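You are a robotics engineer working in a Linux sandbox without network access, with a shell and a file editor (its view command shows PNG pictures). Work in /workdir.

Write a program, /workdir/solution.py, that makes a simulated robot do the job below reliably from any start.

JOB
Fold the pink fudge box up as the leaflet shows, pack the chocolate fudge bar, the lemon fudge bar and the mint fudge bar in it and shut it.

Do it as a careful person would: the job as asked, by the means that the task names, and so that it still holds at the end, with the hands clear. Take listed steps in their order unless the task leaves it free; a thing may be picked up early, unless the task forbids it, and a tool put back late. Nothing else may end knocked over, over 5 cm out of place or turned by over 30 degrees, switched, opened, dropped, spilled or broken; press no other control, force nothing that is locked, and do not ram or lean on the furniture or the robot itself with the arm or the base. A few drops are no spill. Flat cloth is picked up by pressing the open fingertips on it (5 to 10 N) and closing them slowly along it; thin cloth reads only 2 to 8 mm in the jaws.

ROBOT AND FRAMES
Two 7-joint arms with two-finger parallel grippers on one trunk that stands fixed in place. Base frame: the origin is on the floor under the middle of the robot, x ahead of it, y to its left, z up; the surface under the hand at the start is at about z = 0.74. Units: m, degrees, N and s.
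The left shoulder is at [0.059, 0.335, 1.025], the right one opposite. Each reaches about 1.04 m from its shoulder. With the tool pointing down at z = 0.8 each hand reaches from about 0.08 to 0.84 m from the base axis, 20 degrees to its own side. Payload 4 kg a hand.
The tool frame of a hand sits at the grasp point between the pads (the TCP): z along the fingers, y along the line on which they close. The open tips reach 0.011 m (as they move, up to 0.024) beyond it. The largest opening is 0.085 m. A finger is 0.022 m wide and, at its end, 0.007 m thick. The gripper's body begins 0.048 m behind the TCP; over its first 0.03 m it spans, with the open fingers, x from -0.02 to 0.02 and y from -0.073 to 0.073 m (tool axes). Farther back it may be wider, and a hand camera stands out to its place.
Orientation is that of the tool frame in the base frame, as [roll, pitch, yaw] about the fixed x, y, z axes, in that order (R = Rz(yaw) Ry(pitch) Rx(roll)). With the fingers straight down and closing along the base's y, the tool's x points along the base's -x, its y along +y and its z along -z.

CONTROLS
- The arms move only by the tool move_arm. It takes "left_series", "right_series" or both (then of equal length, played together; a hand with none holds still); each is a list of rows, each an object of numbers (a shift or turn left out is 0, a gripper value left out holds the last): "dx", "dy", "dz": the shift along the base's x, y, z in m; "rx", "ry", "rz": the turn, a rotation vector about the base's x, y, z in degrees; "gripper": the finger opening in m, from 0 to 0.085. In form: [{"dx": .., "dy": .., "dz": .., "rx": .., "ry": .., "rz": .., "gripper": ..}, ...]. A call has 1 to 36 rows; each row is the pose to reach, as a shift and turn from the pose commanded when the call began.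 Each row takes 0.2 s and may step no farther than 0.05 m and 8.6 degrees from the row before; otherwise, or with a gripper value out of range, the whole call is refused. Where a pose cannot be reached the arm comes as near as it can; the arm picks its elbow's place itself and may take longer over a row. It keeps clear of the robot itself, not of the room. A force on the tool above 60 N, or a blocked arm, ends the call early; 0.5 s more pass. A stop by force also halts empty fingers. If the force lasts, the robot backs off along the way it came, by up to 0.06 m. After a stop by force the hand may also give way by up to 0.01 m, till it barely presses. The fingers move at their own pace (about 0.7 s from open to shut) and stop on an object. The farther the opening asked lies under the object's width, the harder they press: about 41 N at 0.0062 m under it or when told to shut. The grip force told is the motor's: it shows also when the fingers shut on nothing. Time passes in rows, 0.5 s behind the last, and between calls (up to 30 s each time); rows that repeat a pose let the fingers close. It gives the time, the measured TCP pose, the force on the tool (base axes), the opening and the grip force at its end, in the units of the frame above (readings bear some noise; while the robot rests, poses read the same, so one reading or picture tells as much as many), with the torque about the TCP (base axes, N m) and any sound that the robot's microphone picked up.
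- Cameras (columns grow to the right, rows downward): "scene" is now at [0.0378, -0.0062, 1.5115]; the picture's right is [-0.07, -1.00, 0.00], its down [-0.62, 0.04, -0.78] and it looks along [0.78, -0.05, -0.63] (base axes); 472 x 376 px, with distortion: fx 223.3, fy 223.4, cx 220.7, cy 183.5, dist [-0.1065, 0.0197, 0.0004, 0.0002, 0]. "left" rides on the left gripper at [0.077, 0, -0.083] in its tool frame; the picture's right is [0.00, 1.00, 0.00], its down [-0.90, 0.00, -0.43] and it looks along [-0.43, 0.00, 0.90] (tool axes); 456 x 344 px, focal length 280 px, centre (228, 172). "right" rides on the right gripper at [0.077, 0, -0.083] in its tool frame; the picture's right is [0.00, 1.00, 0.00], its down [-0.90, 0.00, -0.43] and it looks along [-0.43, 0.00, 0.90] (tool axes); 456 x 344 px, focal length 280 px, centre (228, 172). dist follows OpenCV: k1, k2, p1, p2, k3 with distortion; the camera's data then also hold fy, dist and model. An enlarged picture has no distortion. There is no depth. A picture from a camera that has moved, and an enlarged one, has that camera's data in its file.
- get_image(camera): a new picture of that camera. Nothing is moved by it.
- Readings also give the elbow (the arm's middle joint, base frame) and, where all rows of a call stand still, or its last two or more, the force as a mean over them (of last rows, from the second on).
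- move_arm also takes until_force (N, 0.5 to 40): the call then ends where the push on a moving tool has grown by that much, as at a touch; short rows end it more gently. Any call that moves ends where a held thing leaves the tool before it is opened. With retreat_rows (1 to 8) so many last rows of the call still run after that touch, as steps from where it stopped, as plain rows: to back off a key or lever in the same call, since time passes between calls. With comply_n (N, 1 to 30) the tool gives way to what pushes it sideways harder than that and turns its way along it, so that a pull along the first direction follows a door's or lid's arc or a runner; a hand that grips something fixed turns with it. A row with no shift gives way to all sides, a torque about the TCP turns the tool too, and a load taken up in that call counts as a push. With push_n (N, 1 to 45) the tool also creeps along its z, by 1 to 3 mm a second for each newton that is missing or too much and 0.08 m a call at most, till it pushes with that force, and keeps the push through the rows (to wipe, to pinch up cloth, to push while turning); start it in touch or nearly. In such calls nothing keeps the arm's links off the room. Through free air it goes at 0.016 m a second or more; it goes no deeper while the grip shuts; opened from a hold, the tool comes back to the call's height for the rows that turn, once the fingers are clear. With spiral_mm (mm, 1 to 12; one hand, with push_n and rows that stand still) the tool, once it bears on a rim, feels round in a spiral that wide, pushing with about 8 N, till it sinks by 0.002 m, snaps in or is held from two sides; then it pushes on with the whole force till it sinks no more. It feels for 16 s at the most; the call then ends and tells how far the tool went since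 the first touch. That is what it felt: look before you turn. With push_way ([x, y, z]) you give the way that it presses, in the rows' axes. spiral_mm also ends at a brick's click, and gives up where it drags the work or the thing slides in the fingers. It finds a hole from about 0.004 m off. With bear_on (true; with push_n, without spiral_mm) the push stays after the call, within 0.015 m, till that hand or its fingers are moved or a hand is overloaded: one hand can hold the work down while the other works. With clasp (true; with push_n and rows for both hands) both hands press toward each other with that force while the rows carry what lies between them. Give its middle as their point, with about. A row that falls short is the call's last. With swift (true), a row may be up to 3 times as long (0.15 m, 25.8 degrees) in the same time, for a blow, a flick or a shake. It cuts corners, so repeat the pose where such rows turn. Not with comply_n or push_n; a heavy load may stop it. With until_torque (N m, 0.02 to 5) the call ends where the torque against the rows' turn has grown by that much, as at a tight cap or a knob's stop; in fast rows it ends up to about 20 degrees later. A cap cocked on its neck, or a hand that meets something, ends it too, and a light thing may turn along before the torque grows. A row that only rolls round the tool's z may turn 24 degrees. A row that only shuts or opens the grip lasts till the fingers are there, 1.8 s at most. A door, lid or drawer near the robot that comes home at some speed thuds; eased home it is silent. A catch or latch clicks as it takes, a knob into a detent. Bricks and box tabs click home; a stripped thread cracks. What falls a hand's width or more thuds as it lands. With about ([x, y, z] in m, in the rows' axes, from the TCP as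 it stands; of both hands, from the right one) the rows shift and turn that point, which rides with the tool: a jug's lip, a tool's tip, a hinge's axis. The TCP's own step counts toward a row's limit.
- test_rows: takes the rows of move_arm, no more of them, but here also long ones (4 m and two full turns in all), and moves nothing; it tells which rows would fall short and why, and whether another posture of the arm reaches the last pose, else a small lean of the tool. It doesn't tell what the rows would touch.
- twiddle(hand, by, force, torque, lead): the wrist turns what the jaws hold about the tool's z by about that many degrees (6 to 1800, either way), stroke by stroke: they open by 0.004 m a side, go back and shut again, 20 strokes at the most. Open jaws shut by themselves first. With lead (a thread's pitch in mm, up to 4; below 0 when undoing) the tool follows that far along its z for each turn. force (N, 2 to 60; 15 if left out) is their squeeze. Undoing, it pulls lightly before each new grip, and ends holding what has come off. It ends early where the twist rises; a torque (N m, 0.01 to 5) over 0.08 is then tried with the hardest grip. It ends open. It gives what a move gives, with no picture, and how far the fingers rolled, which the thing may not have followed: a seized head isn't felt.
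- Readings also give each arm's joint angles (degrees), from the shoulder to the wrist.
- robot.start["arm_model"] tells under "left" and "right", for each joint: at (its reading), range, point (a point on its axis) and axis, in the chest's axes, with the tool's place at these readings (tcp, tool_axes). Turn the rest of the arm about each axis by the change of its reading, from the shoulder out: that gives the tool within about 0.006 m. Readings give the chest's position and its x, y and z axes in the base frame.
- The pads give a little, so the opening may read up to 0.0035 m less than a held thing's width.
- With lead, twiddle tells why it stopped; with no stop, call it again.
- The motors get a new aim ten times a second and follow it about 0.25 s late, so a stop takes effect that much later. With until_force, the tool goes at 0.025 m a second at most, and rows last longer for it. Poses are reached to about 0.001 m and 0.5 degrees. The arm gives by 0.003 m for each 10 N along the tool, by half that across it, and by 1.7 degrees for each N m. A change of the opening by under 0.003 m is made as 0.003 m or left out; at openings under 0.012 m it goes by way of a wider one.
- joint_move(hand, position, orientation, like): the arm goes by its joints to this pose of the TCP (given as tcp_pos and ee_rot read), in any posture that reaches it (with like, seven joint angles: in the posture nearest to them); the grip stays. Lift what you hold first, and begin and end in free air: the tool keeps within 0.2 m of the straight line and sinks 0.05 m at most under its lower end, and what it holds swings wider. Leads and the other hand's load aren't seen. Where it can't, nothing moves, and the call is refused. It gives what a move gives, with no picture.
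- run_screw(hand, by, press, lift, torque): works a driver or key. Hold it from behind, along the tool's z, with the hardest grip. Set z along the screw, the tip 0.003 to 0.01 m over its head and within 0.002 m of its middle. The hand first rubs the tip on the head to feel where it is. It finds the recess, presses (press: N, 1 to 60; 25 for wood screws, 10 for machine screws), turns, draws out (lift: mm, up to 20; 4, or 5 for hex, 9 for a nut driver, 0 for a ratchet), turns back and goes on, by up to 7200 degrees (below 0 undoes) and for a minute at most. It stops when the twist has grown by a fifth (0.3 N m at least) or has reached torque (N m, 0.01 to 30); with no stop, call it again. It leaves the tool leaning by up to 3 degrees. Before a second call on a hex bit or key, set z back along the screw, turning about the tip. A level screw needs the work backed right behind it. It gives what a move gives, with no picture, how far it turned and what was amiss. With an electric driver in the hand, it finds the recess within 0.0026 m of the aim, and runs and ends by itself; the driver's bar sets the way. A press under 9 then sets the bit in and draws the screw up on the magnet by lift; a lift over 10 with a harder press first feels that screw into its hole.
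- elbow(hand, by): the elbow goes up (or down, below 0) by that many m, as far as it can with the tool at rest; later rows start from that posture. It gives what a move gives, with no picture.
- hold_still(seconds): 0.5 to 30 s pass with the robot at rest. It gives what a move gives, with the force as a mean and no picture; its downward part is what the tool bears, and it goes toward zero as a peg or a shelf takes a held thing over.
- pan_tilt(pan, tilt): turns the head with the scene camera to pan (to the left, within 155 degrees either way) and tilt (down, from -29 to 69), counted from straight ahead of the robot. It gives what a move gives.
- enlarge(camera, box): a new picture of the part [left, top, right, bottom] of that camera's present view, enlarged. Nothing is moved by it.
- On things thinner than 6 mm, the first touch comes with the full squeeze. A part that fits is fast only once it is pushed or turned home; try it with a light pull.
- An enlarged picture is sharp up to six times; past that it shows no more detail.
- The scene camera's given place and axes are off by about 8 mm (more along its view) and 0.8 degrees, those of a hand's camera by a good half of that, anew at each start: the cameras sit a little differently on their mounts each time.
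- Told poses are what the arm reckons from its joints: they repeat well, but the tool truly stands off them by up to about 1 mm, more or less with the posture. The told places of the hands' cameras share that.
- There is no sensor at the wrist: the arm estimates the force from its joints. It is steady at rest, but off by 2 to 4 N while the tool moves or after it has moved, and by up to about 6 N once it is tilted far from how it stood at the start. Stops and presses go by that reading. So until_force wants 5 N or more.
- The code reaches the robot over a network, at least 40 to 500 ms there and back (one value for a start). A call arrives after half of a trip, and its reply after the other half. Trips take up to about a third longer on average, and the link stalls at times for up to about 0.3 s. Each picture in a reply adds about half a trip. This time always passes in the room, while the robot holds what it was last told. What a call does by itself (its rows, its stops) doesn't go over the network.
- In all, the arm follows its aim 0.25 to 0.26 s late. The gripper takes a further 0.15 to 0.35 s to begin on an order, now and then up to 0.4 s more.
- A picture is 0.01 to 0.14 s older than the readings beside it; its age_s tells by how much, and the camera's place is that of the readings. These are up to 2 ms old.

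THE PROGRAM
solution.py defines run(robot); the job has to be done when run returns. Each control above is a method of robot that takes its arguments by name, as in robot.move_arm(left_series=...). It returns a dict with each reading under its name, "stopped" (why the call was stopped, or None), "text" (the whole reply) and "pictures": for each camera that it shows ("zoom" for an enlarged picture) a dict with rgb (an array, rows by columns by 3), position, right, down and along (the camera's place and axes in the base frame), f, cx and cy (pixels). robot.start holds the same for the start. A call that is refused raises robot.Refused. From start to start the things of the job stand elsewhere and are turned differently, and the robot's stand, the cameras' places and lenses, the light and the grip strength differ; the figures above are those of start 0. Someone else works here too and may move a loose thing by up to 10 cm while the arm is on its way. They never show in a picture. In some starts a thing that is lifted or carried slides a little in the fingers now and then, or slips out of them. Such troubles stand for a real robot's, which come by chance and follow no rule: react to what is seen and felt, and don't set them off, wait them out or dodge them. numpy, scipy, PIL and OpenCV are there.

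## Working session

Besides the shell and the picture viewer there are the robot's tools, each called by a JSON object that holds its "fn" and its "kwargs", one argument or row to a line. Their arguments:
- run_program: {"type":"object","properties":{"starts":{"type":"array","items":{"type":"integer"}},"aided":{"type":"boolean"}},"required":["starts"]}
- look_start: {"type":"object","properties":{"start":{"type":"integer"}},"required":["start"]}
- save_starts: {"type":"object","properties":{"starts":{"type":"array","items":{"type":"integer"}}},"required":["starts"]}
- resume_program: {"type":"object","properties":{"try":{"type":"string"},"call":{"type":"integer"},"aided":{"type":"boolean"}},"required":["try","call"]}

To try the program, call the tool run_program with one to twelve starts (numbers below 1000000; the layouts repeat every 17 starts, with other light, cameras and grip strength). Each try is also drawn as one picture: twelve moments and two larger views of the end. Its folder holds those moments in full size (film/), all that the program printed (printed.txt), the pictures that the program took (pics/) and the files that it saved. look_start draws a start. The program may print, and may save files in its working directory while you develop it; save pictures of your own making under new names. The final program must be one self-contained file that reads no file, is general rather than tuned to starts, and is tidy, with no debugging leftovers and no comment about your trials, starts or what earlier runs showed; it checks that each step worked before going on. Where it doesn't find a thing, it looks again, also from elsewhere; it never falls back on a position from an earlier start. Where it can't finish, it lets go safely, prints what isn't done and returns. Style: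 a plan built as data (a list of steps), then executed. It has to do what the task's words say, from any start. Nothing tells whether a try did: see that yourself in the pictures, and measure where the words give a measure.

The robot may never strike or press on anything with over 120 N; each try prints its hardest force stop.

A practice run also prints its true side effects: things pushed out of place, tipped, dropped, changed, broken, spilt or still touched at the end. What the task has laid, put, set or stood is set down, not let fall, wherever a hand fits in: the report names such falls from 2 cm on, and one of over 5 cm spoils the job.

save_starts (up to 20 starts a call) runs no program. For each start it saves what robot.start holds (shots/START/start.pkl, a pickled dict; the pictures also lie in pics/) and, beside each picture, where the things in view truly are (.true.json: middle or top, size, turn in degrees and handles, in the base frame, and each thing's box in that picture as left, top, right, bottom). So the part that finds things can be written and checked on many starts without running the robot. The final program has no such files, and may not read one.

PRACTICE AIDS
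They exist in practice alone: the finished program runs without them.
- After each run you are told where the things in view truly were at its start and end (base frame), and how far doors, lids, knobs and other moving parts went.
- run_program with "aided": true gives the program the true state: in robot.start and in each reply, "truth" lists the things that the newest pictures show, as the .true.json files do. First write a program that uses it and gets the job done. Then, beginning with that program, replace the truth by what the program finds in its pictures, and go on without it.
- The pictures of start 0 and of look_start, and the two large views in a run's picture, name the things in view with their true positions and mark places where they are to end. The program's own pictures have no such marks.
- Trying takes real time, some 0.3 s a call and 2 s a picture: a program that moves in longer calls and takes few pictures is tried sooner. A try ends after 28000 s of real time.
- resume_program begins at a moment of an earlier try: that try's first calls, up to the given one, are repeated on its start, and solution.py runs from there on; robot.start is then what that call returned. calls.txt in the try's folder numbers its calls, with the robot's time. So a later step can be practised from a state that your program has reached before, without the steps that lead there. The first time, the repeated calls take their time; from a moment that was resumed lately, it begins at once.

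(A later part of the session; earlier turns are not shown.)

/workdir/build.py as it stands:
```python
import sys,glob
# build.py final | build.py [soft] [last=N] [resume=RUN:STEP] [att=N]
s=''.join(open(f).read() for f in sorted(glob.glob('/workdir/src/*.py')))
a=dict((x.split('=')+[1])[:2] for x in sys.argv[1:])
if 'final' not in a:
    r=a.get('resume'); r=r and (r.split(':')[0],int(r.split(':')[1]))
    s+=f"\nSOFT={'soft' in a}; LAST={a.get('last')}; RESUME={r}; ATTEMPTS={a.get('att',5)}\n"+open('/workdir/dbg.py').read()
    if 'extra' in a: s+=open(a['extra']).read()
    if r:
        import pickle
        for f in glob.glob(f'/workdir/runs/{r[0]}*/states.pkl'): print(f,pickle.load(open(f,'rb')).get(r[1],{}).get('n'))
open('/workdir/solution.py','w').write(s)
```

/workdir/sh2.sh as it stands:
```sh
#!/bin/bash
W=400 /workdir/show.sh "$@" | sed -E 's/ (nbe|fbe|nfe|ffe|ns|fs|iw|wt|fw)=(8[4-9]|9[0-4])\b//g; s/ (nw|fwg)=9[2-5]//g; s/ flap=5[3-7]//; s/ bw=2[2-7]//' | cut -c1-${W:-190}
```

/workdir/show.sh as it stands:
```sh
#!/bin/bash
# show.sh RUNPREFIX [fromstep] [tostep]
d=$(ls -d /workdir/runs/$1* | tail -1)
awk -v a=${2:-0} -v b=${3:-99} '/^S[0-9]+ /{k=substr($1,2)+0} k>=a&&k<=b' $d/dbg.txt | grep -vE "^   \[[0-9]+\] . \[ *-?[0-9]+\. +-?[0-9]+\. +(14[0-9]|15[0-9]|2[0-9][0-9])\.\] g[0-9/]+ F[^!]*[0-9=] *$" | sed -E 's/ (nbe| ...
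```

{"fn": "resume_program", "kwargs": {
  "try": "runs/068_start43",
  "call": 363,
  "aided": true
}}

```text
start 43: the program ran to its end; ended at 895 s after 21 calls; force stops 1, the hardest at 70 N; side effects: none; picture: runs/072_start43/film.png
truly, at the start (base frame, m): pink fudge box middle [0.545, 0.142, 0.741], turned 168.0 degrees; chocolate fudge bar middle [0.751, 0.282, 0.753], turned -85.0 degrees; pink fudge box inside top [0.545, 0.14, 0.743], turned 168.0 degrees; lemon fudge bar middle [0.757, 0.074, 0.753], turned -94.0 degrees; mint fudge bar middle [0.728, -0.073, 0.753], turned -89.0 degrees; pink fudge box lid flap middle [0.479, -0.172, 0.741], turned to 0.0 degrees (shut 90.0, open 0.0); pink fudge box lid middle [0.5, -0.072, 0.741], turned to 0.0 degrees (shut 90.0, open 0.0); pink fudge box right lid wing middle [0.404, -0.055, 0.741], turned to 0.0 degrees (shut 90.0, open 0.0); pink fudge box right front ear middle [0.464, 0.274, 0.741], turned to -0.0 degrees (shut 90.0, open 0.0); cake pillar middle [0.48, -0.295, 0.767], turned -90.0 degrees; pink fudge box front wall middle [0.569, 0.252, 0.741], turned to -0.0 degrees (shut 90.0, open 0.0); pink fudge box wall top middle [0.575, 0.28, 0.741], turned to -0.0 degrees (shut 90.0, open 0.0); pink fudge box right side middle [0.441, 0.164, 0.741], turned to -0.0 degrees (shut 90.0, open 0.0); pink fudge box inner wall middle [0.581, 0.308, 0.741], turned to -0.0 degrees (shut 90.0, open 0.0); cake pillar middle [0.548, -0.295, 0.767], turned -90.0 degrees; pink fudge box left lid wing middle [0.594, -0.096, 0.741], turned to 0.0 degrees (shut 90.0, open 0.0)
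truly, at the end (base frame, m): pink fudge box middle [0.502, 0.148, 0.741], turned 179.0 degrees; chocolate fudge bar middle [0.507, 0.202, 0.756], turned 177.0 degrees; pink fudge box inside top [0.502, 0.147, 0.743], turned 179.0 degrees; lemon fudge bar middle [0.504, 0.153, 0.756], turned 178.0 degrees; mint fudge bar middle [0.501, 0.102, 0.756], turned 179.0 degrees; small cake tier middle [0.49, -0.435, 0.764], turned -90.0 degrees; letter o tile middle [0.628, 0.593, 0.753], turned -81.0 degrees; letter r tile middle [0.628, 0.65, 0.753], turned -86.0 degrees; cake pillar middle [0.48, -0.357, 0.767], turned -90.0 degrees; cake pillar middle [0.548, -0.357, 0.767], turned -90.0 degrees; letter t tile middle [0.693, 0.593, 0.753], turned -81.0 degrees; letter p tile middle [0.693, 0.65, 0.753], turned -97.0 degrees; cake pillar middle [0.48, -0.295, 0.767], turned -90.0 degrees; cake pillar middle [0.548, -0.295, 0.767], turned -90.0 degrees; medium cake tier middle [0.68, -0.37, 0.782], turned -70.0 degrees; brass thumb nut middle [0.758, 0.64, 0.749], turned 90.0 degrees
truly, parts that move: pink fudge box lid flap turns from 90 (shut) to 0 (open) degrees: 0 at the start, 0 to 108.9 on the way, 86.3 at the end; pink fudge box lid turns from 90 (shut) to 0 (open) degrees: 0 at the start, -1.4 to 93.4 on the way, 93.4 at the end; pink fudge box right lid wing turns from 90 (shut) to 0 (open) degrees: 0 at the start, 0 to 159.8 on the way, 92.7 at the end; pink fudge box right front ear turns from 90 (shut) to 0 (open) degrees: -0 at the start, -25.3 to 148.9 on the way, 89.6 at the end; pink fudge box front wall turns from 90 (shut) to 0 (open) degrees: -0 at the start, -0 to 90.6 on the way, 89.5 at the end; pink fudge box wall top turns from 90 (shut) to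 0 (open) degrees: -0 at the start, -0.1 to 98.1 on the way, 93.7 at the end; pink fudge box right side turns from 90 (shut) to 0 (open) degrees: -0 at the start, -0 to 145.3 on the way, 89.9 at the end; pink fudge box inner wall turns from 90 (shut) to 0 (open) degrees: -0 at the start, -0.4 to 109.5 on the way, 85.5 at the end
[361] finished
[361] t=895 err [1.  0.5] -0.1 flap=86 lid=93 nw=93 fwg=93 bw=88 fbe=90 nbe=90 fs=90 ns=90 fw=90 nfe=90 wt=94 ffe=90 iw=86 ch[ -4. -54.  16.]/-2/0 le[-2. -5. 16.]/-1/0 mi[ 0. 46. 16.]/0/0
```

```bash
cd /workdir && W=200 ./sh2.sh 072 19 19 | sed -E 's/ (ch|le|mi)\[.*//' | head -20; python3 build.py
```

```text
S19 [341] t=839 shut the lid
 L[342] sup 296 0.93 front wall 90/90 back wall 86/24 lid 79/-1 err [1.3 -0.1] 0.5
 [344] l [1 -113 86] g20/0 F[2 -1 0] err [1.3 -0.1] 0.5 flap=89 lid=79
 [346] r [-0 139 121] g70/0 F[1 1 1] err [1.3 -0.1] 0.5 flap=89 lid=79 bw=86
 L[347] sup 296 0.83 err [1.8 -0 ] 0.5 flap=89 lid=79 bw=86
 [348] r [0 99 25] g70/0 F[-0 3 0] err [1.8 -1 ] -0.5 flap=89 lid=79 bw=86
 [349] l [-0 -81 59] g20/0 F[1 -4 0] err [1.8 -0 ] -0.5 flap=106 lid=85 bw=87
 [350] l [1 -91 57] g20/0 F[1 -0 -0] err [1.8 -1 ] -0.5 flap=92 lid=85 bw=87
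 [351] l [1 -55 100] g20/0 F[1 -1 0] err [1.8 -1 ] -0.5 flap=92 lid=85 bw=87
 [352] l [-0 -55 54] g20/0 F[1 -1 1] err [1.8 -1 ] -0.5 flap=86 lid=93 bw=88
 [353] l [-0 -55 54] g20/0 F[1 -0 1] err [1.8 -1 ] -0.5 flap=86 lid=93 bw=88
 [354] l [0 -55 100] g20/0 F[1 -0 -1] err [1.8 -1 ] -0.5 flap=86 lid=93 bw=88
 [355] r [-0 128 31] g70/0 F[-1 2 1] err [1.8 -1 ] -0.5 flap=86 lid=93 bw=88
 L[361] sup 321 0.78 lid 92/93 front wall 90/90 back wall 88/88 lid 92/93 err [1 0.5] -0.1 flap=86 lid=93 bw=88
!! finished
!! t=895 err [1 0.5] -0.1 flap=86 lid=93 bw=88
```

{"fn": "run_program", "kwargs": {
  "starts": [49,43,147,134,139,100,53,54],
  "aided": true
}}

```text
start 49: the program ran to its end; ended at 793 s after 348 calls; force stops 0; side effects: none; picture: runs/073_start49/film.png
truly, at the start (base frame, m): pink fudge box middle [0.592, 0.148, 0.741], turned -179.0 degrees; chocolate fudge bar middle [0.743, 0.193, 0.753], turned -85.0 degrees; pink fudge box inside top [0.592, 0.146, 0.743], turned -179.0 degrees; lemon fudge bar middle [0.759, 0.045, 0.753], turned -90.0 degrees; mint fudge bar middle [0.729, -0.229, 0.753], turned -108.0 degrees; pink fudge box right lid wing middle [0.5, -0.077, 0.741], turned to 0.0 degrees (shut 90.0, open 0.0); pink fudge box lid flap middle [0.599, -0.173, 0.741], turned to 0.0 degrees (shut 90.0, open 0.0); pink fudge box lid middle [0.597, -0.071, 0.741], turned to 0.0 degrees (shut 90.0, open 0.0); pink fudge box right back ear middle [0.487, 0.034, 0.741], turned to 0.0 degrees (shut 90.0, open 0.0); pink fudge box left lid wing middle [0.693, -0.072, 0.741], turned to 0.0 degrees (shut 90.0, open 0.0); cake pillar middle [0.548, -0.345, 0.767], turned -90.0 degrees; pink fudge box back wall middle [0.594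, 0.036, 0.741], turned to -0.0 degrees (shut 90.0, open 0.0); cake pillar middle [0.48, -0.345, 0.767], turned -90.0 degrees; pink fudge box right front ear middle [0.482, 0.258, 0.741], turned to -0.0 degrees (shut 90.0, open 0.0); pink fudge box wall top middle [0.588, 0.289, 0.741], turned to -0.0 degrees (shut 90.0, open 0.0); pink fudge box inner wall middle [0.588, 0.318, 0.741], turned to -0.0 degrees (shut 90.0, open 0.0)
truly, at the end (base frame, m): pink fudge box middle [0.504, 0.15, 0.741], turned -180.0 degrees; chocolate fudge bar middle [0.507, 0.203, 0.756], turned 179.0 degrees; pink fudge box inside top [0.504, 0.148, 0.743], turned -180.0 degrees; lemon fudge bar middle [0.505, 0.157, 0.756], turned 0.0 degrees; mint fudge bar middle [0.503, 0.105, 0.756], turned -179.0 degrees; small cake tier middle [0.49, -0.485, 0.764], turned -90.0 degrees; cake pillar middle [0.48, -0.407, 0.767], turned -90.0 degrees; letter r tile middle [0.628, 0.6, 0.753], turned -86.0 degrees; letter o tile middle [0.628, 0.543, 0.753], turned -81.0 degrees; cake pillar middle [0.548, -0.407, 0.767], turned -90.0 degrees; cake pillar middle [0.48, -0.345, 0.767], turned -90.0 degrees; letter p tile middle [0.693, 0.6, 0.753], turned -97.0 degrees; letter t tile middle [0.693, 0.543, 0.753], turned -81.0 degrees; cake pillar middle [0.548, -0.345, 0.767], turned -90.0 degrees; medium cake tier middle [0.68, -0.42, 0.782], turned -70.0 degrees; embosser rail middle [0.648, 0.805, 0.761], turned -90.0 degrees
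truly, parts that move: pink fudge box right lid wing turns from 90 (shut) to 0 (open) degrees: 0 at the start, 0 to 158.6 on the way, 92.3 at the end; pink fudge box lid flap turns from 90 (shut) to 0 (open) degrees: 0 at the start, 0 to 105.1 on the way, 86.5 at the end; pink fudge box lid turns from 90 (shut) to 0 (open) degrees: 0 at the start, -1.2 to 93.2 on the way, 93.2 at the end; pink fudge box right back ear turns from 90 (shut) to 0 (open) degrees: 0 at the start, -27.9 to 149.8 on the way, 89.5 at the end; pink fudge box left lid wing turns from 90 (shut) to 0 (open) degrees: 0 at the start, 0 to 159.9 on the way, 92.8 at the end; pink fudge box back wall turns from 90 (shut) to 0 (open) degrees: -0 at the start, -1.9 to 90 on the way, 87.6 at the end; pink fudge box right front ear turns from 90 (shut) to 0 (open) degrees: -0 at the start, -27.9 to 149.9 on the way, 89.6 at the end; pink fudge box wall top turns from 90 (shut) to 0 (open) degrees: -0 at the start, -0 to 98 on the way, 91.6 at the end
[348] finished
[348] t=792 err [1.4 0.6] -0.6 nw=92 flap=86 lid=93 nbe=90 fwg=93 bw=88 ns=90 fbe=89 fs=89 nfe=90 fw=89 wt=92 iw=88 ffe=90 ch[ -3. -53.  16.]/-1/0 le[-1. -7. 16.]/0/0 mi[ 1. 45. 16.]/1/0

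start 43: the program ran to its end; ended at 833 s after 357 calls; force stops 0; side effects: none; picture: runs/073_start43/film.png
truly, at the start (base frame, m): pink fudge box middle [0.545, 0.142, 0.741], turned 168.0 degrees; chocolate fudge bar middle [0.751, 0.282, 0.753], turned -85.0 degrees; pink fudge box inside top [0.545, 0.14, 0.743], turned 168.0 degrees; lemon fudge bar middle [0.757, 0.074, 0.753], turned -94.0 degrees; mint fudge bar middle [0.728, -0.073, 0.753], turned -89.0 degrees; pink fudge box lid flap middle [0.479, -0.172, 0.741], turned to 0.0 degrees (shut 90.0, open 0.0); pink fudge box lid middle [0.5, -0.072, 0.741], turned to 0.0 degrees (shut 90.0, open 0.0); pink fudge box right lid wing middle [0.404, -0.055, 0.741], turned to 0.0 degrees (shut 90.0, open 0.0); pink fudge box right front ear middle [0.464, 0.274, 0.741], turned to -0.0 degrees (shut 90.0, open 0.0); cake pillar middle [0.48, -0.295, 0.767], turned -90.0 degrees; pink fudge box front wall middle [0.569, 0.252, 0.741], turned to -0.0 degrees (shut 90.0, open 0.0); pink fudge box wall top middle [0.575, 0.28, 0.741], turned to -0.0 degrees (shut 90.0, open 0.0); pink fudge box right side middle [0.441, 0.164, 0.741], turned to -0.0 degrees (shut 90.0, open 0.0); pink fudge box inner wall middle [0.581, 0.308, 0.741], turned to -0.0 degrees (shut 90.0, open 0.0); cake pillar middle [0.548, -0.295, 0.767], turned -90.0 degrees; pink fudge box left lid wing middle [0.594, -0.096, 0.741], turned to 0.0 degrees (shut 90.0, open 0.0)
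truly, at the end (base frame, m): pink fudge box middle [0.503, 0.143, 0.741], turned 179.0 degrees; pink fudge box inside top [0.503, 0.141, 0.743], turned 179.0 degrees; lemon fudge bar middle [0.506, 0.149, 0.756], turned 177.0 degrees; mint fudge bar middle [0.502, 0.097, 0.756], turned 178.0 degrees; small cake tier middle [0.49, -0.435, 0.764], turned -90.0 degrees; letter o tile middle [0.628, 0.593, 0.753], turned -81.0 degrees; letter r tile middle [0.628, 0.65, 0.753], turned -86.0 degrees; cake pillar middle [0.48, -0.357, 0.767], turned -90.0 degrees; cake pillar middle [0.548, -0.357, 0.767], turned -90.0 degrees; letter t tile middle [0.693, 0.593, 0.753], turned -81.0 degrees; letter p tile middle [0.693, 0.65, 0.753], turned -97.0 degrees; cake pillar middle [0.48, -0.295, 0.767], turned -90.0 degrees; cake pillar middle [0.548, -0.295, 0.767], turned -90.0 degrees; medium cake tier middle [0.68, -0.37, 0.782], turned -70.0 degrees; brass thumb nut middle [0.758, 0.64, 0.749], turned 90.0 degrees; pink fudge box wall top middle [0.505, 0.227, 0.792], turned to 93.5 degrees (shut 90.0, open 0.0)
truly, parts that move: pink fudge box lid flap turns from 90 (shut) to 0 (open) degrees: 0 at the start, 0 to 104.5 on the way, 86.4 at the end; pink fudge box lid turns from 90 (shut) to 0 (open) degrees: 0 at the start, -1.5 to 93.3 on the way, 93.3 at the end; pink fudge box right lid wing turns from 90 (shut) to 0 (open) degrees: 0 at the start, 0 to 158.5 on the way, 92.4 at the end; pink fudge box right front ear turns from 90 (shut) to 0 (open) degrees: -0 at the start, -27.9 to 149.1 on the way, 89.6 at the end; pink fudge box front wall turns from 90 (shut) to 0 (open) degrees: -0 at the start, -0 to 90.5 on the way, 89.5 at the end; pink fudge box wall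 top turns from 90 (shut) to 0 (open) degrees: -0 at the start, -0.1 to 98.1 on the way, 93.5 at the end; pink fudge box right side turns from 90 (shut) to 0 (open) degrees: -0 at the start, -0 to 146.3 on the way, 90.1 at the end; pink fudge box inner wall turns from 90 (shut) to 0 (open) degrees: -0 at the start, -0 to 108.3 on the way, 85.7 at the end
[357] finished
[357] t=832 err [1.1 0. ] 0.7 flap=86 lid=93 nw=92 fwg=93 bw=88 fbe=89 nbe=90 fs=90 ns=90 fw=90 nfe=90 wt=94 ffe=90 iw=86 ch[ -4. -52.  16.]/-2/0 le[-3. -6. 16.]/-2/0 mi[ 0. 46. 16.]/-1/0

start 147: the program ran to its end; ended at 870 s after 350 calls; force stops 0; side effects: none; picture: runs/073_start147/film.png
truly, at the start (base frame, m): pink fudge box middle [0.56, 0.008, 0.741], turned 161.0 degrees; chocolate fudge bar middle [0.752, 0.204, 0.753], turned -86.0 degrees; pink fudge box inside top [0.559, 0.006, 0.743], turned 161.0 degrees; lemon fudge bar middle [0.755, 0.061, 0.753], turned -91.0 degrees; mint fudge bar middle [0.757, -0.232, 0.753], turned -73.0 degrees; pink fudge box right front ear middle [0.497, 0.15, 0.741], turned to -0.0 degrees (shut 90.0, open 0.0); pink fudge box inner wall middle [0.617, 0.168, 0.741], turned to -0.0 degrees (shut 90.0, open 0.0); pink fudge box wall top middle [0.607, 0.141, 0.741], turned to -0.0 degrees (shut 90.0, open 0.0); pink fudge box front wall middle [0.597, 0.114, 0.741], turned to -0.0 degrees (shut 90.0, open 0.0); pink fudge box right side middle [0.459, 0.044, 0.741], turned to -0.0 degrees (shut 90.0, open 0.0); pink fudge box right lid wing middle [0.395, -0.17, 0.741], turned to 0.0 degrees (shut 90.0, open 0.0); pink fudge box lid middle [0.487, -0.199, 0.741], turned to 0.0 degrees (shut 90.0, open 0.0); cake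 pillar middle [0.48, -0.345, 0.767], turned -90.0 degrees; pink fudge box lid flap middle [0.453, -0.295, 0.741], turned to 0.0 degrees (shut 90.0, open 0.0); pink fudge box right back ear middle [0.422, -0.062, 0.741], turned to 0.0 degrees (shut 90.0, open 0.0); pink fudge box back wall middle [0.523, -0.098, 0.741], turned to -0.0 degrees (shut 90.0, open 0.0)
truly, at the end (base frame, m): pink fudge box middle [0.505, 0.112, 0.741], turned 179.0 degrees; chocolate fudge bar middle [0.508, 0.164, 0.756], turned 178.0 degrees; pink fudge box inside top [0.505, 0.11, 0.743], turned 179.0 degrees; lemon fudge bar middle [0.505, 0.117, 0.756], turned -1.0 degrees; small cake tier middle [0.49, -0.485, 0.764], turned -90.0 degrees; cake pillar middle [0.48, -0.407, 0.767], turned -90.0 degrees; letter r tile middle [0.628, 0.6, 0.753], turned -86.0 degrees; letter o tile middle [0.628, 0.543, 0.753], turned -81.0 degrees; cake pillar middle [0.548, -0.407, 0.767], turned -90.0 degrees; cake pillar middle [0.48, -0.345, 0.767], turned -90.0 degrees; letter p tile middle [0.693, 0.6, 0.753], turned -97.0 degrees; letter t tile middle [0.693, 0.543, 0.753], turned -81.0 degrees; cake pillar middle [0.548, -0.345, 0.767], turned -90.0 degrees; medium cake tier middle [0.68, -0.42, 0.782], turned -70.0 degrees; embosser rail middle [0.648, 0.805, 0.761], turned -90.0 degrees; brass thumb nut middle [0.758, 0.59, 0.749], turned 90.0 degrees
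truly, parts that move: pink fudge box right front ear turns from 90 (shut) to 0 (open) degrees: -0 at the start, -27.9 to 148.8 on the way, 89.6 at the end; pink fudge box inner wall turns from 90 (shut) to 0 (open) degrees: -0 at the start, -0 to 105.8 on the way, 85.7 at the end; pink fudge box wall top turns from 90 (shut) to 0 (open) degrees: -0 at the start, -0.1 to 98 on the way, 93.5 at the end; pink fudge box front wall turns from 90 (shut) to 0 (open) degrees: -0 at the start, -0 to 90.6 on the way, 89.5 at the end; pink fudge box right side turns from 90 (shut) to 0 (open) degrees: -0 at the start, -0 to 146.7 on the way, 89.7 at the end; pink fudge box right lid wing turns from 90 (shut) to 0 (open) degrees: 0 at the start, 0 to 158.1 on the way, 92.1 at the end; pink fudge box lid turns from 90 (shut) to 0 (open) degrees: 0 at the start, -1.2 to 93.6 on the way, 93.6 at the end; pink fudge box lid flap turns from 90 (shut) to 0 (open) degrees: 0 at the start, 0 to 105.3 on the way, 86.1 at the end
[350] finished
[350] t=869 err [ 2.3 -0.2] -0.2 nw=92 lid=94 flap=86 nbe=90 bw=88 fbe=89 fwg=93 fs=90 ns=90 fw=90 nfe=90 wt=94 iw=86 ffe=90 ch[ -2. -52.  16.]/-1/0 le[ 0. -5. 16.]/0/0 mi[ 2. 46. 16.]/0/0

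start 134: the program ran to its end; ended at 791 s after 366 calls; force stops 0; side effects: none; picture: runs/073_start134/film.png
truly, at the start (base frame, m): pink fudge box middle [0.592, 0.148, 0.741], turned -179.0 degrees; chocolate fudge bar middle [0.743, 0.193, 0.753], turned -85.0 degrees; pink fudge box inside top [0.592, 0.146, 0.743], turned -179.0 degrees; lemon fudge bar middle [0.759, 0.045, 0.753], turned -90.0 degrees; mint fudge bar middle [0.729, -0.229, 0.753], turned -108.0 degrees; pink fudge box right front ear middle [0.482, 0.258, 0.741], turned to -0.0 degrees (shut 90.0, open 0.0); pink fudge box inner wall middle [0.588, 0.318, 0.741], turned to -0.0 degrees (shut 90.0, open 0.0); pink fudge box wall top middle [0.588, 0.289, 0.741], turned to -0.0 degrees (shut 90.0, open 0.0); pink fudge box front wall middle [0.589, 0.26, 0.741], turned to -0.0 degrees (shut 90.0, open 0.0); pink fudge box right lid wing middle [0.5, -0.077, 0.741], turned to 0.0 degrees (shut 90.0, open 0.0); pink fudge box right side middle [0.484, 0.146, 0.741], turned to -0.0 degrees (shut 90.0, open 0.0); cake pillar middle [0.48, -0.345, 0.767], turned -90.0 degrees; cake pillar middle [0.548, -0.345, 0.767], turned -90.0 degrees; pink fudge box lid flap middle [0.599, -0.173, 0.741], turned to 0.0 degrees (shut 90.0, open 0.0); pink fudge box lid middle [0.597, -0.071, 0.741], turned to 0.0 degrees (shut 90.0, open 0.0); cake pillar middle [0.48, -0.407, 0.767], turned -90.0 degrees
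truly, at the end (base frame, m): pink fudge box middle [0.504, 0.153, 0.741], turned 179.0 degrees; chocolate fudge bar middle [0.508, 0.206, 0.756], turned 178.0 degrees; pink fudge box inside top [0.504, 0.151, 0.743], turned 179.0 degrees; lemon fudge bar middle [0.506, 0.16, 0.756], turned 178.0 degrees; mint fudge bar middle [0.501, 0.108, 0.756], turned 179.0 degrees; small cake tier middle [0.49, -0.485, 0.764], turned -90.0 degrees; cake pillar middle [0.48, -0.407, 0.767], turned -90.0 degrees; letter r tile middle [0.628, 0.6, 0.753], turned -86.0 degrees; letter o tile middle [0.628, 0.543, 0.753], turned -81.0 degrees; cake pillar middle [0.548, -0.407, 0.767], turned -90.0 degrees; cake pillar middle [0.48, -0.345, 0.767], turned -90.0 degrees; letter p tile middle [0.693, 0.6, 0.753], turned -97.0 degrees; letter t tile middle [0.693, 0.543, 0.753], turned -81.0 degrees; cake pillar middle [0.548, -0.345, 0.767], turned -90.0 degrees; medium cake tier middle [0.68, -0.42, 0.782], turned -70.0 degrees; embosser rail middle [0.648, 0.805, 0.761], turned -90.0 degrees
truly, parts that move: pink fudge box right front ear turns from 90 (shut) to 0 (open) degrees: -0 at the start, -27.9 to 148.6 on the way, 89.6 at the end; pink fudge box inner wall turns from 90 (shut) to 0 (open) degrees: -0 at the start, -0 to 110.2 on the way, 85.5 at the end; pink fudge box wall top turns from 90 (shut) to 0 (open) degrees: -0 at the start, -0 to 96.7 on the way, 93.7 at the end; pink fudge box front wall turns from 90 (shut) to 0 (open) degrees: -0 at the start, -0 to 90.6 on the way, 89.5 at the end; pink fudge box right lid wing turns from 90 (shut) to 0 (open) degrees: 0 at the start, 0 to 160.8 on the way, 93.6 at the end; pink fudge box right side turns from 90 (shut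) to 0 (open) degrees: -0 at the start, -0 to 146.7 on the way, 90.2 at the end; pink fudge box lid flap turns from 90 (shut) to 0 (open) degrees: 0 at the start, 0 to 102.9 on the way, 86.6 at the end; pink fudge box lid turns from 90 (shut) to 0 (open) degrees: 0 at the start, -1.2 to 93.1 on the way, 93.1 at the end
[366] finished
[366] t=790 err [1.2 0.7] -0.5 nw=94 flap=87 lid=93 nbe=90 bw=88 ns=90 fbe=89 fwg=93 fs=90 nfe=90 fw=90 wt=94 iw=86 ffe=90 ch[ -3. -53.  16.]/-1/0 le[-2. -7. 16.]/-1/0 mi[ 2. 45. 16.]/0/0

start 139: the program ran to its end; ended at 893 s after 378 calls; force stops 0; side effects: none; picture: runs/073_start139/film.png
truly, at the start (base frame, m): pink fudge box middle [0.539, 0.253, 0.741], turned -179.0 degrees; chocolate fudge bar middle [0.695, 0.276, 0.753], turned -85.0 degrees; pink fudge box inside top [0.539, 0.251, 0.743], turned -179.0 degrees; lemon fudge bar middle [0.696, 0.121, 0.753], turned -95.0 degrees; mint fudge bar middle [0.695, -0.029, 0.753], turned -90.0 degrees; pink fudge box lid flap middle [0.547, -0.068, 0.741], turned to 0.0 degrees (shut 90.0, open 0.0); cake pillar middle [0.498, -0.245, 0.767], turned -90.0 degrees; pink fudge box lid middle [0.545, 0.034, 0.741], turned to 0.0 degrees (shut 90.0, open 0.0); pink fudge box right lid wing middle [0.448, 0.028, 0.741], turned to 0.0 degrees (shut 90.0, open 0.0); pink fudge box right side middle [0.432, 0.251, 0.741], turned to -0.0 degrees (shut 90.0, open 0.0); pink fudge box right front ear middle [0.43, 0.363, 0.741], turned to -0.0 degrees (shut 90.0, open 0.0); cake pillar middle [0.43, -0.245, 0.767], turned -90.0 degrees; pink fudge box left lid wing middle [0.641, 0.033, 0.741], turned to 0.0 degrees (shut 90.0, open 0.0); pink fudge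 box front wall middle [0.537, 0.365, 0.741], turned to -0.0 degrees (shut 90.0, open 0.0); pink fudge box wall top middle [0.536, 0.394, 0.741], turned to -0.0 degrees (shut 90.0, open 0.0); cake pillar middle [0.498, -0.307, 0.767], turned -90.0 degrees
truly, at the end (base frame, m): pink fudge box middle [0.449, 0.242, 0.741], turned 180.0 degrees; chocolate fudge bar middle [0.451, 0.294, 0.756], turned 178.0 degrees; lemon fudge bar middle [0.451, 0.247, 0.756], turned 179.0 degrees; mint fudge bar middle [0.45, 0.193, 0.756], turned 177.0 degrees; letter o tile middle [0.578, 0.643, 0.753], turned -81.0 degrees; letter r tile middle [0.578, 0.7, 0.753], turned -86.0 degrees; small cake tier middle [0.44, -0.385, 0.764], turned -90.0 degrees; letter t tile middle [0.643, 0.643, 0.753], turned -81.0 degrees; letter p tile middle [0.643, 0.7, 0.753], turned -97.0 degrees; pink fudge box wall top middle [0.45, 0.325, 0.792], turned to 94.0 degrees (shut 90.0, open 0.0); pink fudge box front wall middle [0.45, 0.328, 0.767], turned to 89.5 degrees (shut 90.0, open 0.0); pink fudge box inner wall middle [0.45, 0.321, 0.767], turned to 85.2 degrees (shut 90.0, open 0.0); pink fudge box lid flap middle [0.45, 0.317, 0.768], turned to 86.2 degrees (shut 90.0, open 0.0); cake pillar middle [0.498, -0.307, 0.767], turned -90.0 degrees; cake pillar middle [0.43, -0.307, 0.767], turned -90.0 degrees; brass thumb nut middle [0.708, 0.69, 0.749], turned 90.0 degrees
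truly, parts that move: pink fudge box lid flap turns from 90 (shut) to 0 (open) degrees: 0 at the start, 0 to 106.9 on the way, 86.2 at the end; pink fudge box lid turns from 90 (shut) to 0 (open) degrees: 0 at the start, -1.2 to 93.5 on the way, 93.5 at the end; pink fudge box right lid wing turns from 90 (shut) to 0 (open) degrees: 0 at the start, 0 to 158.8 on the way, 92.6 at the end; pink fudge box right side turns from 90 (shut) to 0 (open) degrees: -0 at the start, -0 to 146.9 on the way, 89.8 at the end; pink fudge box right front ear turns from 90 (shut) to 0 (open) degrees: -0 at the start, -28.1 to 150.3 on the way, 89.6 at the end; pink fudge box left lid wing turns from 90 (shut) to 0 (open) degrees: 0 at the start, 0 to 158.1 on the way, 92.1 at the end; pink fudge box front wall turns from 90 (shut) to 0 (open) degrees: -0 at the start, -0 to 90.5 on the way, 89.5 at the end; pink fudge box wall top turns from 90 (shut) to 0 (open) degrees: -0 at the start, -0 to 98.3 on the way, 94 at the end
[309] Could not pack the mint fudge bar: what the fingers held slipped out.
[378] finished
[378] t=892 err [1.1 1. ] 0.3 flap=86 lid=94 iw=85 nw=93 fwg=92 wt=94 nfe=90 fw=90 bw=88 nbe=90 fbe=89 ns=90 fs=90 ffe=90 ch[ -2. -52.  16.]/-2/0 le[-2. -5. 16.]/-1/0 mi[-1. 49. 16.]/-3/0

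start 100: the program ran to its end; ended at 826 s after 378 calls; force stops 0; side effects: none; picture: runs/073_start100/film.png
truly, at the start (base frame, m): pink fudge box middle [0.592, 0.148, 0.741], turned -179.0 degrees; chocolate fudge bar middle [0.743, 0.193, 0.753], turned -85.0 degrees; pink fudge box inside top [0.592, 0.146, 0.743], turned -179.0 degrees; lemon fudge bar middle [0.759, 0.045, 0.753], turned -90.0 degrees; mint fudge bar middle [0.729, -0.23, 0.753], turned -108.0 degrees; pink fudge box right front ear middle [0.482, 0.258, 0.741], turned to -0.0 degrees (shut 90.0, open 0.0); pink fudge box right side middle [0.484, 0.145, 0.741], turned to -0.0 degrees (shut 90.0, open 0.0); pink fudge box front wall middle [0.589, 0.26, 0.741], turned to -0.0 degrees (shut 90.0, open 0.0); pink fudge box wall top middle [0.588, 0.289, 0.741], turned to -0.0 degrees (shut 90.0, open 0.0); pink fudge box right lid wing middle [0.5, -0.077, 0.741], turned to 0.0 degrees (shut 90.0, open 0.0); pink fudge box inner wall middle [0.588, 0.317, 0.741], turned to -0.0 degrees (shut 90.0, open 0.0); pink fudge box lid middle [0.597, -0.071, 0.741], turned to 0.0 degrees (shut 90.0, open 0.0); pink fudge box lid flap middle [0.599, -0.174, 0.741], turned to 0.0 degrees (shut 90.0, open 0.0); pink fudge box right back ear middle [0.487, 0.034, 0.741], turned to 0.0 degrees (shut 90.0, open 0.0); pink fudge box back wall middle [0.594, 0.036, 0.741], turned to -0.0 degrees (shut 90.0, open 0.0); pink fudge box left lid wing middle [0.693, -0.072, 0.741], turned to 0.0 degrees (shut 90.0, open 0.0)
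truly, at the end (base frame, m): pink fudge box middle [0.498, 0.152, 0.741], turned -180.0 degrees; chocolate fudge bar middle [0.502, 0.204, 0.756], turned 179.0 degrees; pink fudge box inside top [0.498, 0.15, 0.743], turned -180.0 degrees; lemon fudge bar middle [0.5, 0.156, 0.756], turned 179.0 degrees; mint fudge bar middle [0.498, 0.106, 0.756], turned -180.0 degrees; small cake tier middle [0.49, -0.485, 0.764], turned -90.0 degrees; cake pillar middle [0.48, -0.407, 0.767], turned -90.0 degrees; letter r tile middle [0.628, 0.6, 0.753], turned -86.0 degrees; letter o tile middle [0.628, 0.543, 0.753], turned -81.0 degrees; cake pillar middle [0.548, -0.407, 0.767], turned -90.0 degrees; cake pillar middle [0.48, -0.345, 0.767], turned -90.0 degrees; letter p tile middle [0.693, 0.6, 0.753], turned -97.0 degrees; letter t tile middle [0.693, 0.543, 0.753], turned -81.0 degrees; cake pillar middle [0.548, -0.345, 0.767], turned -90.0 degrees; medium cake tier middle [0.68, -0.42, 0.782], turned -70.0 degrees; embosser rail middle [0.648, 0.805, 0.761], turned -90.0 degrees
truly, parts that move: pink fudge box right front ear turns from 90 (shut) to 0 (open) degrees: -0 at the start, -27.9 to 149.8 on the way, 89.6 at the end; pink fudge box right side turns from 90 (shut) to 0 (open) degrees: -0 at the start, -0 to 146.7 on the way, 89.7 at the end; pink fudge box front wall turns from 90 (shut) to 0 (open) degrees: -0 at the start, -0 to 90.6 on the way, 89.5 at the end; pink fudge box wall top turns from 90 (shut) to 0 (open) degrees: -0 at the start, -0 to 98.2 on the way, 93.7 at the end; pink fudge box right lid wing turns from 90 (shut) to 0 (open) degrees: 0 at the start, 0 to 159.5 on the way, 92.6 at the end; pink fudge box inner wall turns from 90 (shut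) to 0 (open) degrees: -0 at the start, -0.4 to 109.7 on the way, 85.4 at the end; pink fudge box lid turns from 90 (shut) to 0 (open) degrees: 0 at the start, -1.2 to 93.5 on the way, 93.5 at the end; pink fudge box lid flap turns from 90 (shut) to 0 (open) degrees: 0 at the start, 0 to 106.7 on the way, 86.2 at the end
[325] Could not pack the mint fudge bar: what the fingers held slipped out.
[378] finished
[378] t=826 err [ 1.6 -0.3] -0.3 nw=93 lid=94 flap=86 nbe=89 bw=88 fwg=91 ns=90 fbe=89 fs=90 nfe=90 fw=90 wt=94 iw=85 ffe=90 ch[ -4. -52.  16.]/-1/0 le[-2. -4. 16.]/-1/0 mi[ 0. 46. 16.]/0/0

start 53: the program ran to its end; ended at 802 s after 376 calls; force stops 0; side effects: none; picture: runs/073_start53/film.png
truly, at the start (base frame, m): pink fudge box middle [0.589, -0.007, 0.741], turned 155.0 degrees; chocolate fudge bar middle [0.796, 0.187, 0.753], turned -78.0 degrees; pink fudge box inside top [0.588, -0.008, 0.743], turned 155.0 degrees; lemon fudge bar middle [0.813, -0.008, 0.753], turned -88.0 degrees; mint fudge bar middle [0.794, -0.137, 0.753], turned -72.0 degrees; cake pillar middle [0.53, -0.395, 0.767], turned -90.0 degrees; pink fudge box lid middle [0.494, -0.205, 0.741], turned to -0.0 degrees (shut 90.0, open 0.0); pink fudge box left lid wing middle [0.58, -0.249, 0.741], turned to 0.0 degrees (shut 90.0, open 0.0); pink fudge box lid flap middle [0.45, -0.297, 0.741], turned to 0.0 degrees (shut 90.0, open 0.0); pink fudge box right front ear middle [0.54, 0.141, 0.741], turned to -0.0 degrees (shut 90.0, open 0.0); cake pillar middle [0.598, -0.395, 0.767], turned -90.0 degrees; cake pillar middle [0.53, -0.457, 0.767], turned -90.0 degrees; pink fudge box right lid wing middle [0.406, -0.166, 0.741], turned to 0.0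 degrees (shut 90.0, open 0.0); pink fudge box back wall middle [0.54, -0.108, 0.741], turned to -0.0 degrees (shut 90.0, open 0.0); pink fudge box left back ear middle [0.637, -0.154, 0.741], turned to 0.0 degrees (shut 90.0, open 0.0); pink fudge box right side middle [0.492, 0.039, 0.741], turned to -0.0 degrees (shut 90.0, open 0.0)
truly, at the end (base frame, m): pink fudge box middle [0.547, 0.077, 0.741], turned -180.0 degrees; chocolate fudge bar middle [0.549, 0.13, 0.756], turned -1.0 degrees; pink fudge box inside top [0.547, 0.075, 0.743], turned -180.0 degrees; lemon fudge bar middle [0.546, 0.083, 0.756], turned -180.0 degrees; mint fudge bar middle [0.542, 0.032, 0.756], turned -179.0 degrees; small cake tier middle [0.54, -0.535, 0.764], turned -90.0 degrees; cake pillar middle [0.53, -0.457, 0.767], turned -90.0 degrees; cake pillar middle [0.598, -0.457, 0.767], turned -90.0 degrees; cake pillar middle [0.53, -0.395, 0.767], turned -90.0 degrees; cake pillar middle [0.598, -0.395, 0.767], turned -90.0 degrees; letter r tile middle [0.678, 0.55, 0.753], turned -86.0 degrees; letter o tile middle [0.678, 0.493, 0.753], turned -81.0 degrees; medium cake tier middle [0.73, -0.47, 0.782], turned -70.0 degrees; letter p tile middle [0.743, 0.55, 0.753], turned -97.0 degrees; letter t tile middle [0.743, 0.493, 0.753], turned -81.0 degrees; embosser rail middle [0.698, 0.755, 0.761], turned -90.0 degrees
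truly, parts that move: pink fudge box lid turns from 90 (shut) to 0 (open) degrees: -0 at the start, -1 to 93.2 on the way, 93.2 at the end; pink fudge box left lid wing turns from 90 (shut) to 0 (open) degrees: 0 at the start, 0 to 160.3 on the way, 93 at the end; pink fudge box lid flap turns from 90 (shut) to 0 (open) degrees: 0 at the start, 0 to 105.2 on the way, 86.6 at the end; pink fudge box right front ear turns from 90 (shut) to 0 (open) degrees: -0 at the start, -27.9 to 150.6 on the way, 89.6 at the end; pink fudge box right lid wing turns from 90 (shut) to 0 (open) degrees: 0 at the start, 0 to 158.8 on the way, 92.3 at the end; pink fudge box back wall turns from 90 (shut) to 0 (open) degrees: -0 at the start, -2.1 to 90.5 on the way, 87.6 at the end; pink fudge box left back ear turns from 90 (shut) to 0 (open) degrees: 0 at the start, -18.3 to 148.5 on the way, 89.4 at the end; pink fudge box right side turns from 90 (shut) to 0 (open) degrees: -0 at the start, -0 to 146.6 on the way, 89.5 at the end
[376] finished
[376] t=802 err [0.4 0.9] -0.5 lid=93 fwg=93 flap=87 nw=92 bw=88 fbe=89 nbe=89 ns=90 fs=89 fw=89 nfe=90 wt=91 iw=89 ffe=90 ch[ -2. -53.  16.]/-1/0 le[ 1. -6. 16.]/0/0 mi[ 5. 45. 16.]/1/0

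start 54: the program ran to its end; ended at 834 s after 349 calls; force stops 0; side effects: none; picture: runs/073_start54/film.png
truly, at the start (base frame, m): pink fudge box middle [0.539, 0.253, 0.741], turned -179.0 degrees; chocolate fudge bar middle [0.695, 0.276, 0.753], turned -85.0 degrees; pink fudge box inside top [0.539, 0.251, 0.743], turned -179.0 degrees; lemon fudge bar middle [0.696, 0.121, 0.753], turned -95.0 degrees; mint fudge bar middle [0.695, -0.029, 0.753], turned -90.0 degrees; pink fudge box lid flap middle [0.547, -0.068, 0.741], turned to 0.0 degrees (shut 90.0, open 0.0); pink fudge box inner wall middle [0.535, 0.423, 0.741], turned to -0.0 degrees (shut 90.0, open 0.0); pink fudge box wall top middle [0.536, 0.394, 0.741], turned to -0.0 degrees (shut 90.0, open 0.0); pink fudge box front wall middle [0.537, 0.365, 0.741], turned to -0.0 degrees (shut 90.0, open 0.0); pink fudge box lid middle [0.545, 0.034, 0.741], turned to 0.0 degrees (shut 90.0, open 0.0); cake pillar middle [0.498, -0.245, 0.767], turned -90.0 degrees; pink fudge box right front ear middle [0.43, 0.363, 0.741], turned to -0.0 degrees (shut 90.0, open 0.0); pink fudge box right lid wing middle [0.448, 0.028, 0.741], turned to 0.0 degrees (shut 90.0, open 0.0); pink fudge box left front ear middle [0.643, 0.368, 0.741], turned to -0.0 degrees (shut 90.0, open 0.0); pink fudge box left lid wing middle [0.641, 0.033, 0.741], turned to 0.0 degrees (shut 90.0, open 0.0); cake pillar middle [0.43, -0.245, 0.767], turned -90.0 degrees
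truly, at the end (base frame, m): pink fudge box middle [0.452, 0.242, 0.741], turned 179.0 degrees; chocolate fudge bar middle [0.457, 0.294, 0.756], turned 177.0 degrees; pink fudge box inside top [0.452, 0.24, 0.743], turned 179.0 degrees; lemon fudge bar middle [0.453, 0.248, 0.756], turned 178.0 degrees; mint fudge bar middle [0.451, 0.197, 0.756], turned 179.0 degrees; letter o tile middle [0.578, 0.643, 0.753], turned -81.0 degrees; letter r tile middle [0.578, 0.7, 0.753], turned -86.0 degrees; small cake tier middle [0.44, -0.385, 0.764], turned -90.0 degrees; letter t tile middle [0.643, 0.643, 0.753], turned -81.0 degrees; letter p tile middle [0.643, 0.7, 0.753], turned -97.0 degrees; pink fudge box wall top middle [0.453, 0.325, 0.792], turned to 93.1 degrees (shut 90.0, open 0.0); pink fudge box front wall middle [0.453, 0.328, 0.767], turned to 89.5 degrees (shut 90.0, open 0.0); pink fudge box left front ear middle [0.506, 0.324, 0.767], turned to 89.6 degrees (shut 90.0, open 0.0); pink fudge box inner wall middle [0.453, 0.321, 0.767], turned to 86.1 degrees (shut 90.0, open 0.0); pink fudge box lid flap middle [0.453, 0.317, 0.769], turned to 86.4 degrees (shut 90.0, open 0.0); pink fudge box right front ear middle [0.401, 0.326, 0.767], turned to 89.6 degrees (shut 90.0, open 0.0)
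truly, parts that move: pink fudge box lid flap turns from 90 (shut) to 0 (open) degrees: 0 at the start, 0 to 105.5 on the way, 86.4 at the end; pink fudge box inner wall turns from 90 (shut) to 0 (open) degrees: -0 at the start, -0 to 109.3 on the way, 86.1 at the end; pink fudge box wall top turns from 90 (shut) to 0 (open) degrees: -0 at the start, -0.1 to 98 on the way, 93.1 at the end; pink fudge box front wall turns from 90 (shut) to 0 (open) degrees: -0 at the start, -0 to 90.5 on the way, 89.5 at the end; pink fudge box lid turns from 90 (shut) to 0 (open) degrees: 0 at the start, -1.1 to 93.3 on the way, 93.3 at the end; pink fudge box right front ear turns from 90 (shut) to 0 (open) degrees: -0 at the start, -32.5 to 148 on the way, 89.6 at the end; pink fudge box right lid wing turns from 90 (shut) to 0 (open) degrees: 0 at the start, 0 to 158.4 on the way, 92.4 at the end; pink fudge box left front ear turns from 90 (shut) to 0 (open) degrees: -0 at the start, -18.8 to 147.8 on the way, 89.6 at the end
[349] finished
[349] t=834 err [1.8 1.4] 0.1 flap=86 lid=93 nw=92 fwg=93 iw=86 wt=93 nfe=90 fw=90 bw=88 nbe=90 fbe=89 ns=90 fs=90 ffe=90 ch[ -4. -52.  16.]/-2/0 le[-1. -6. 16.]/-1/0 mi[ 0. 45. 16.]/0/0
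```

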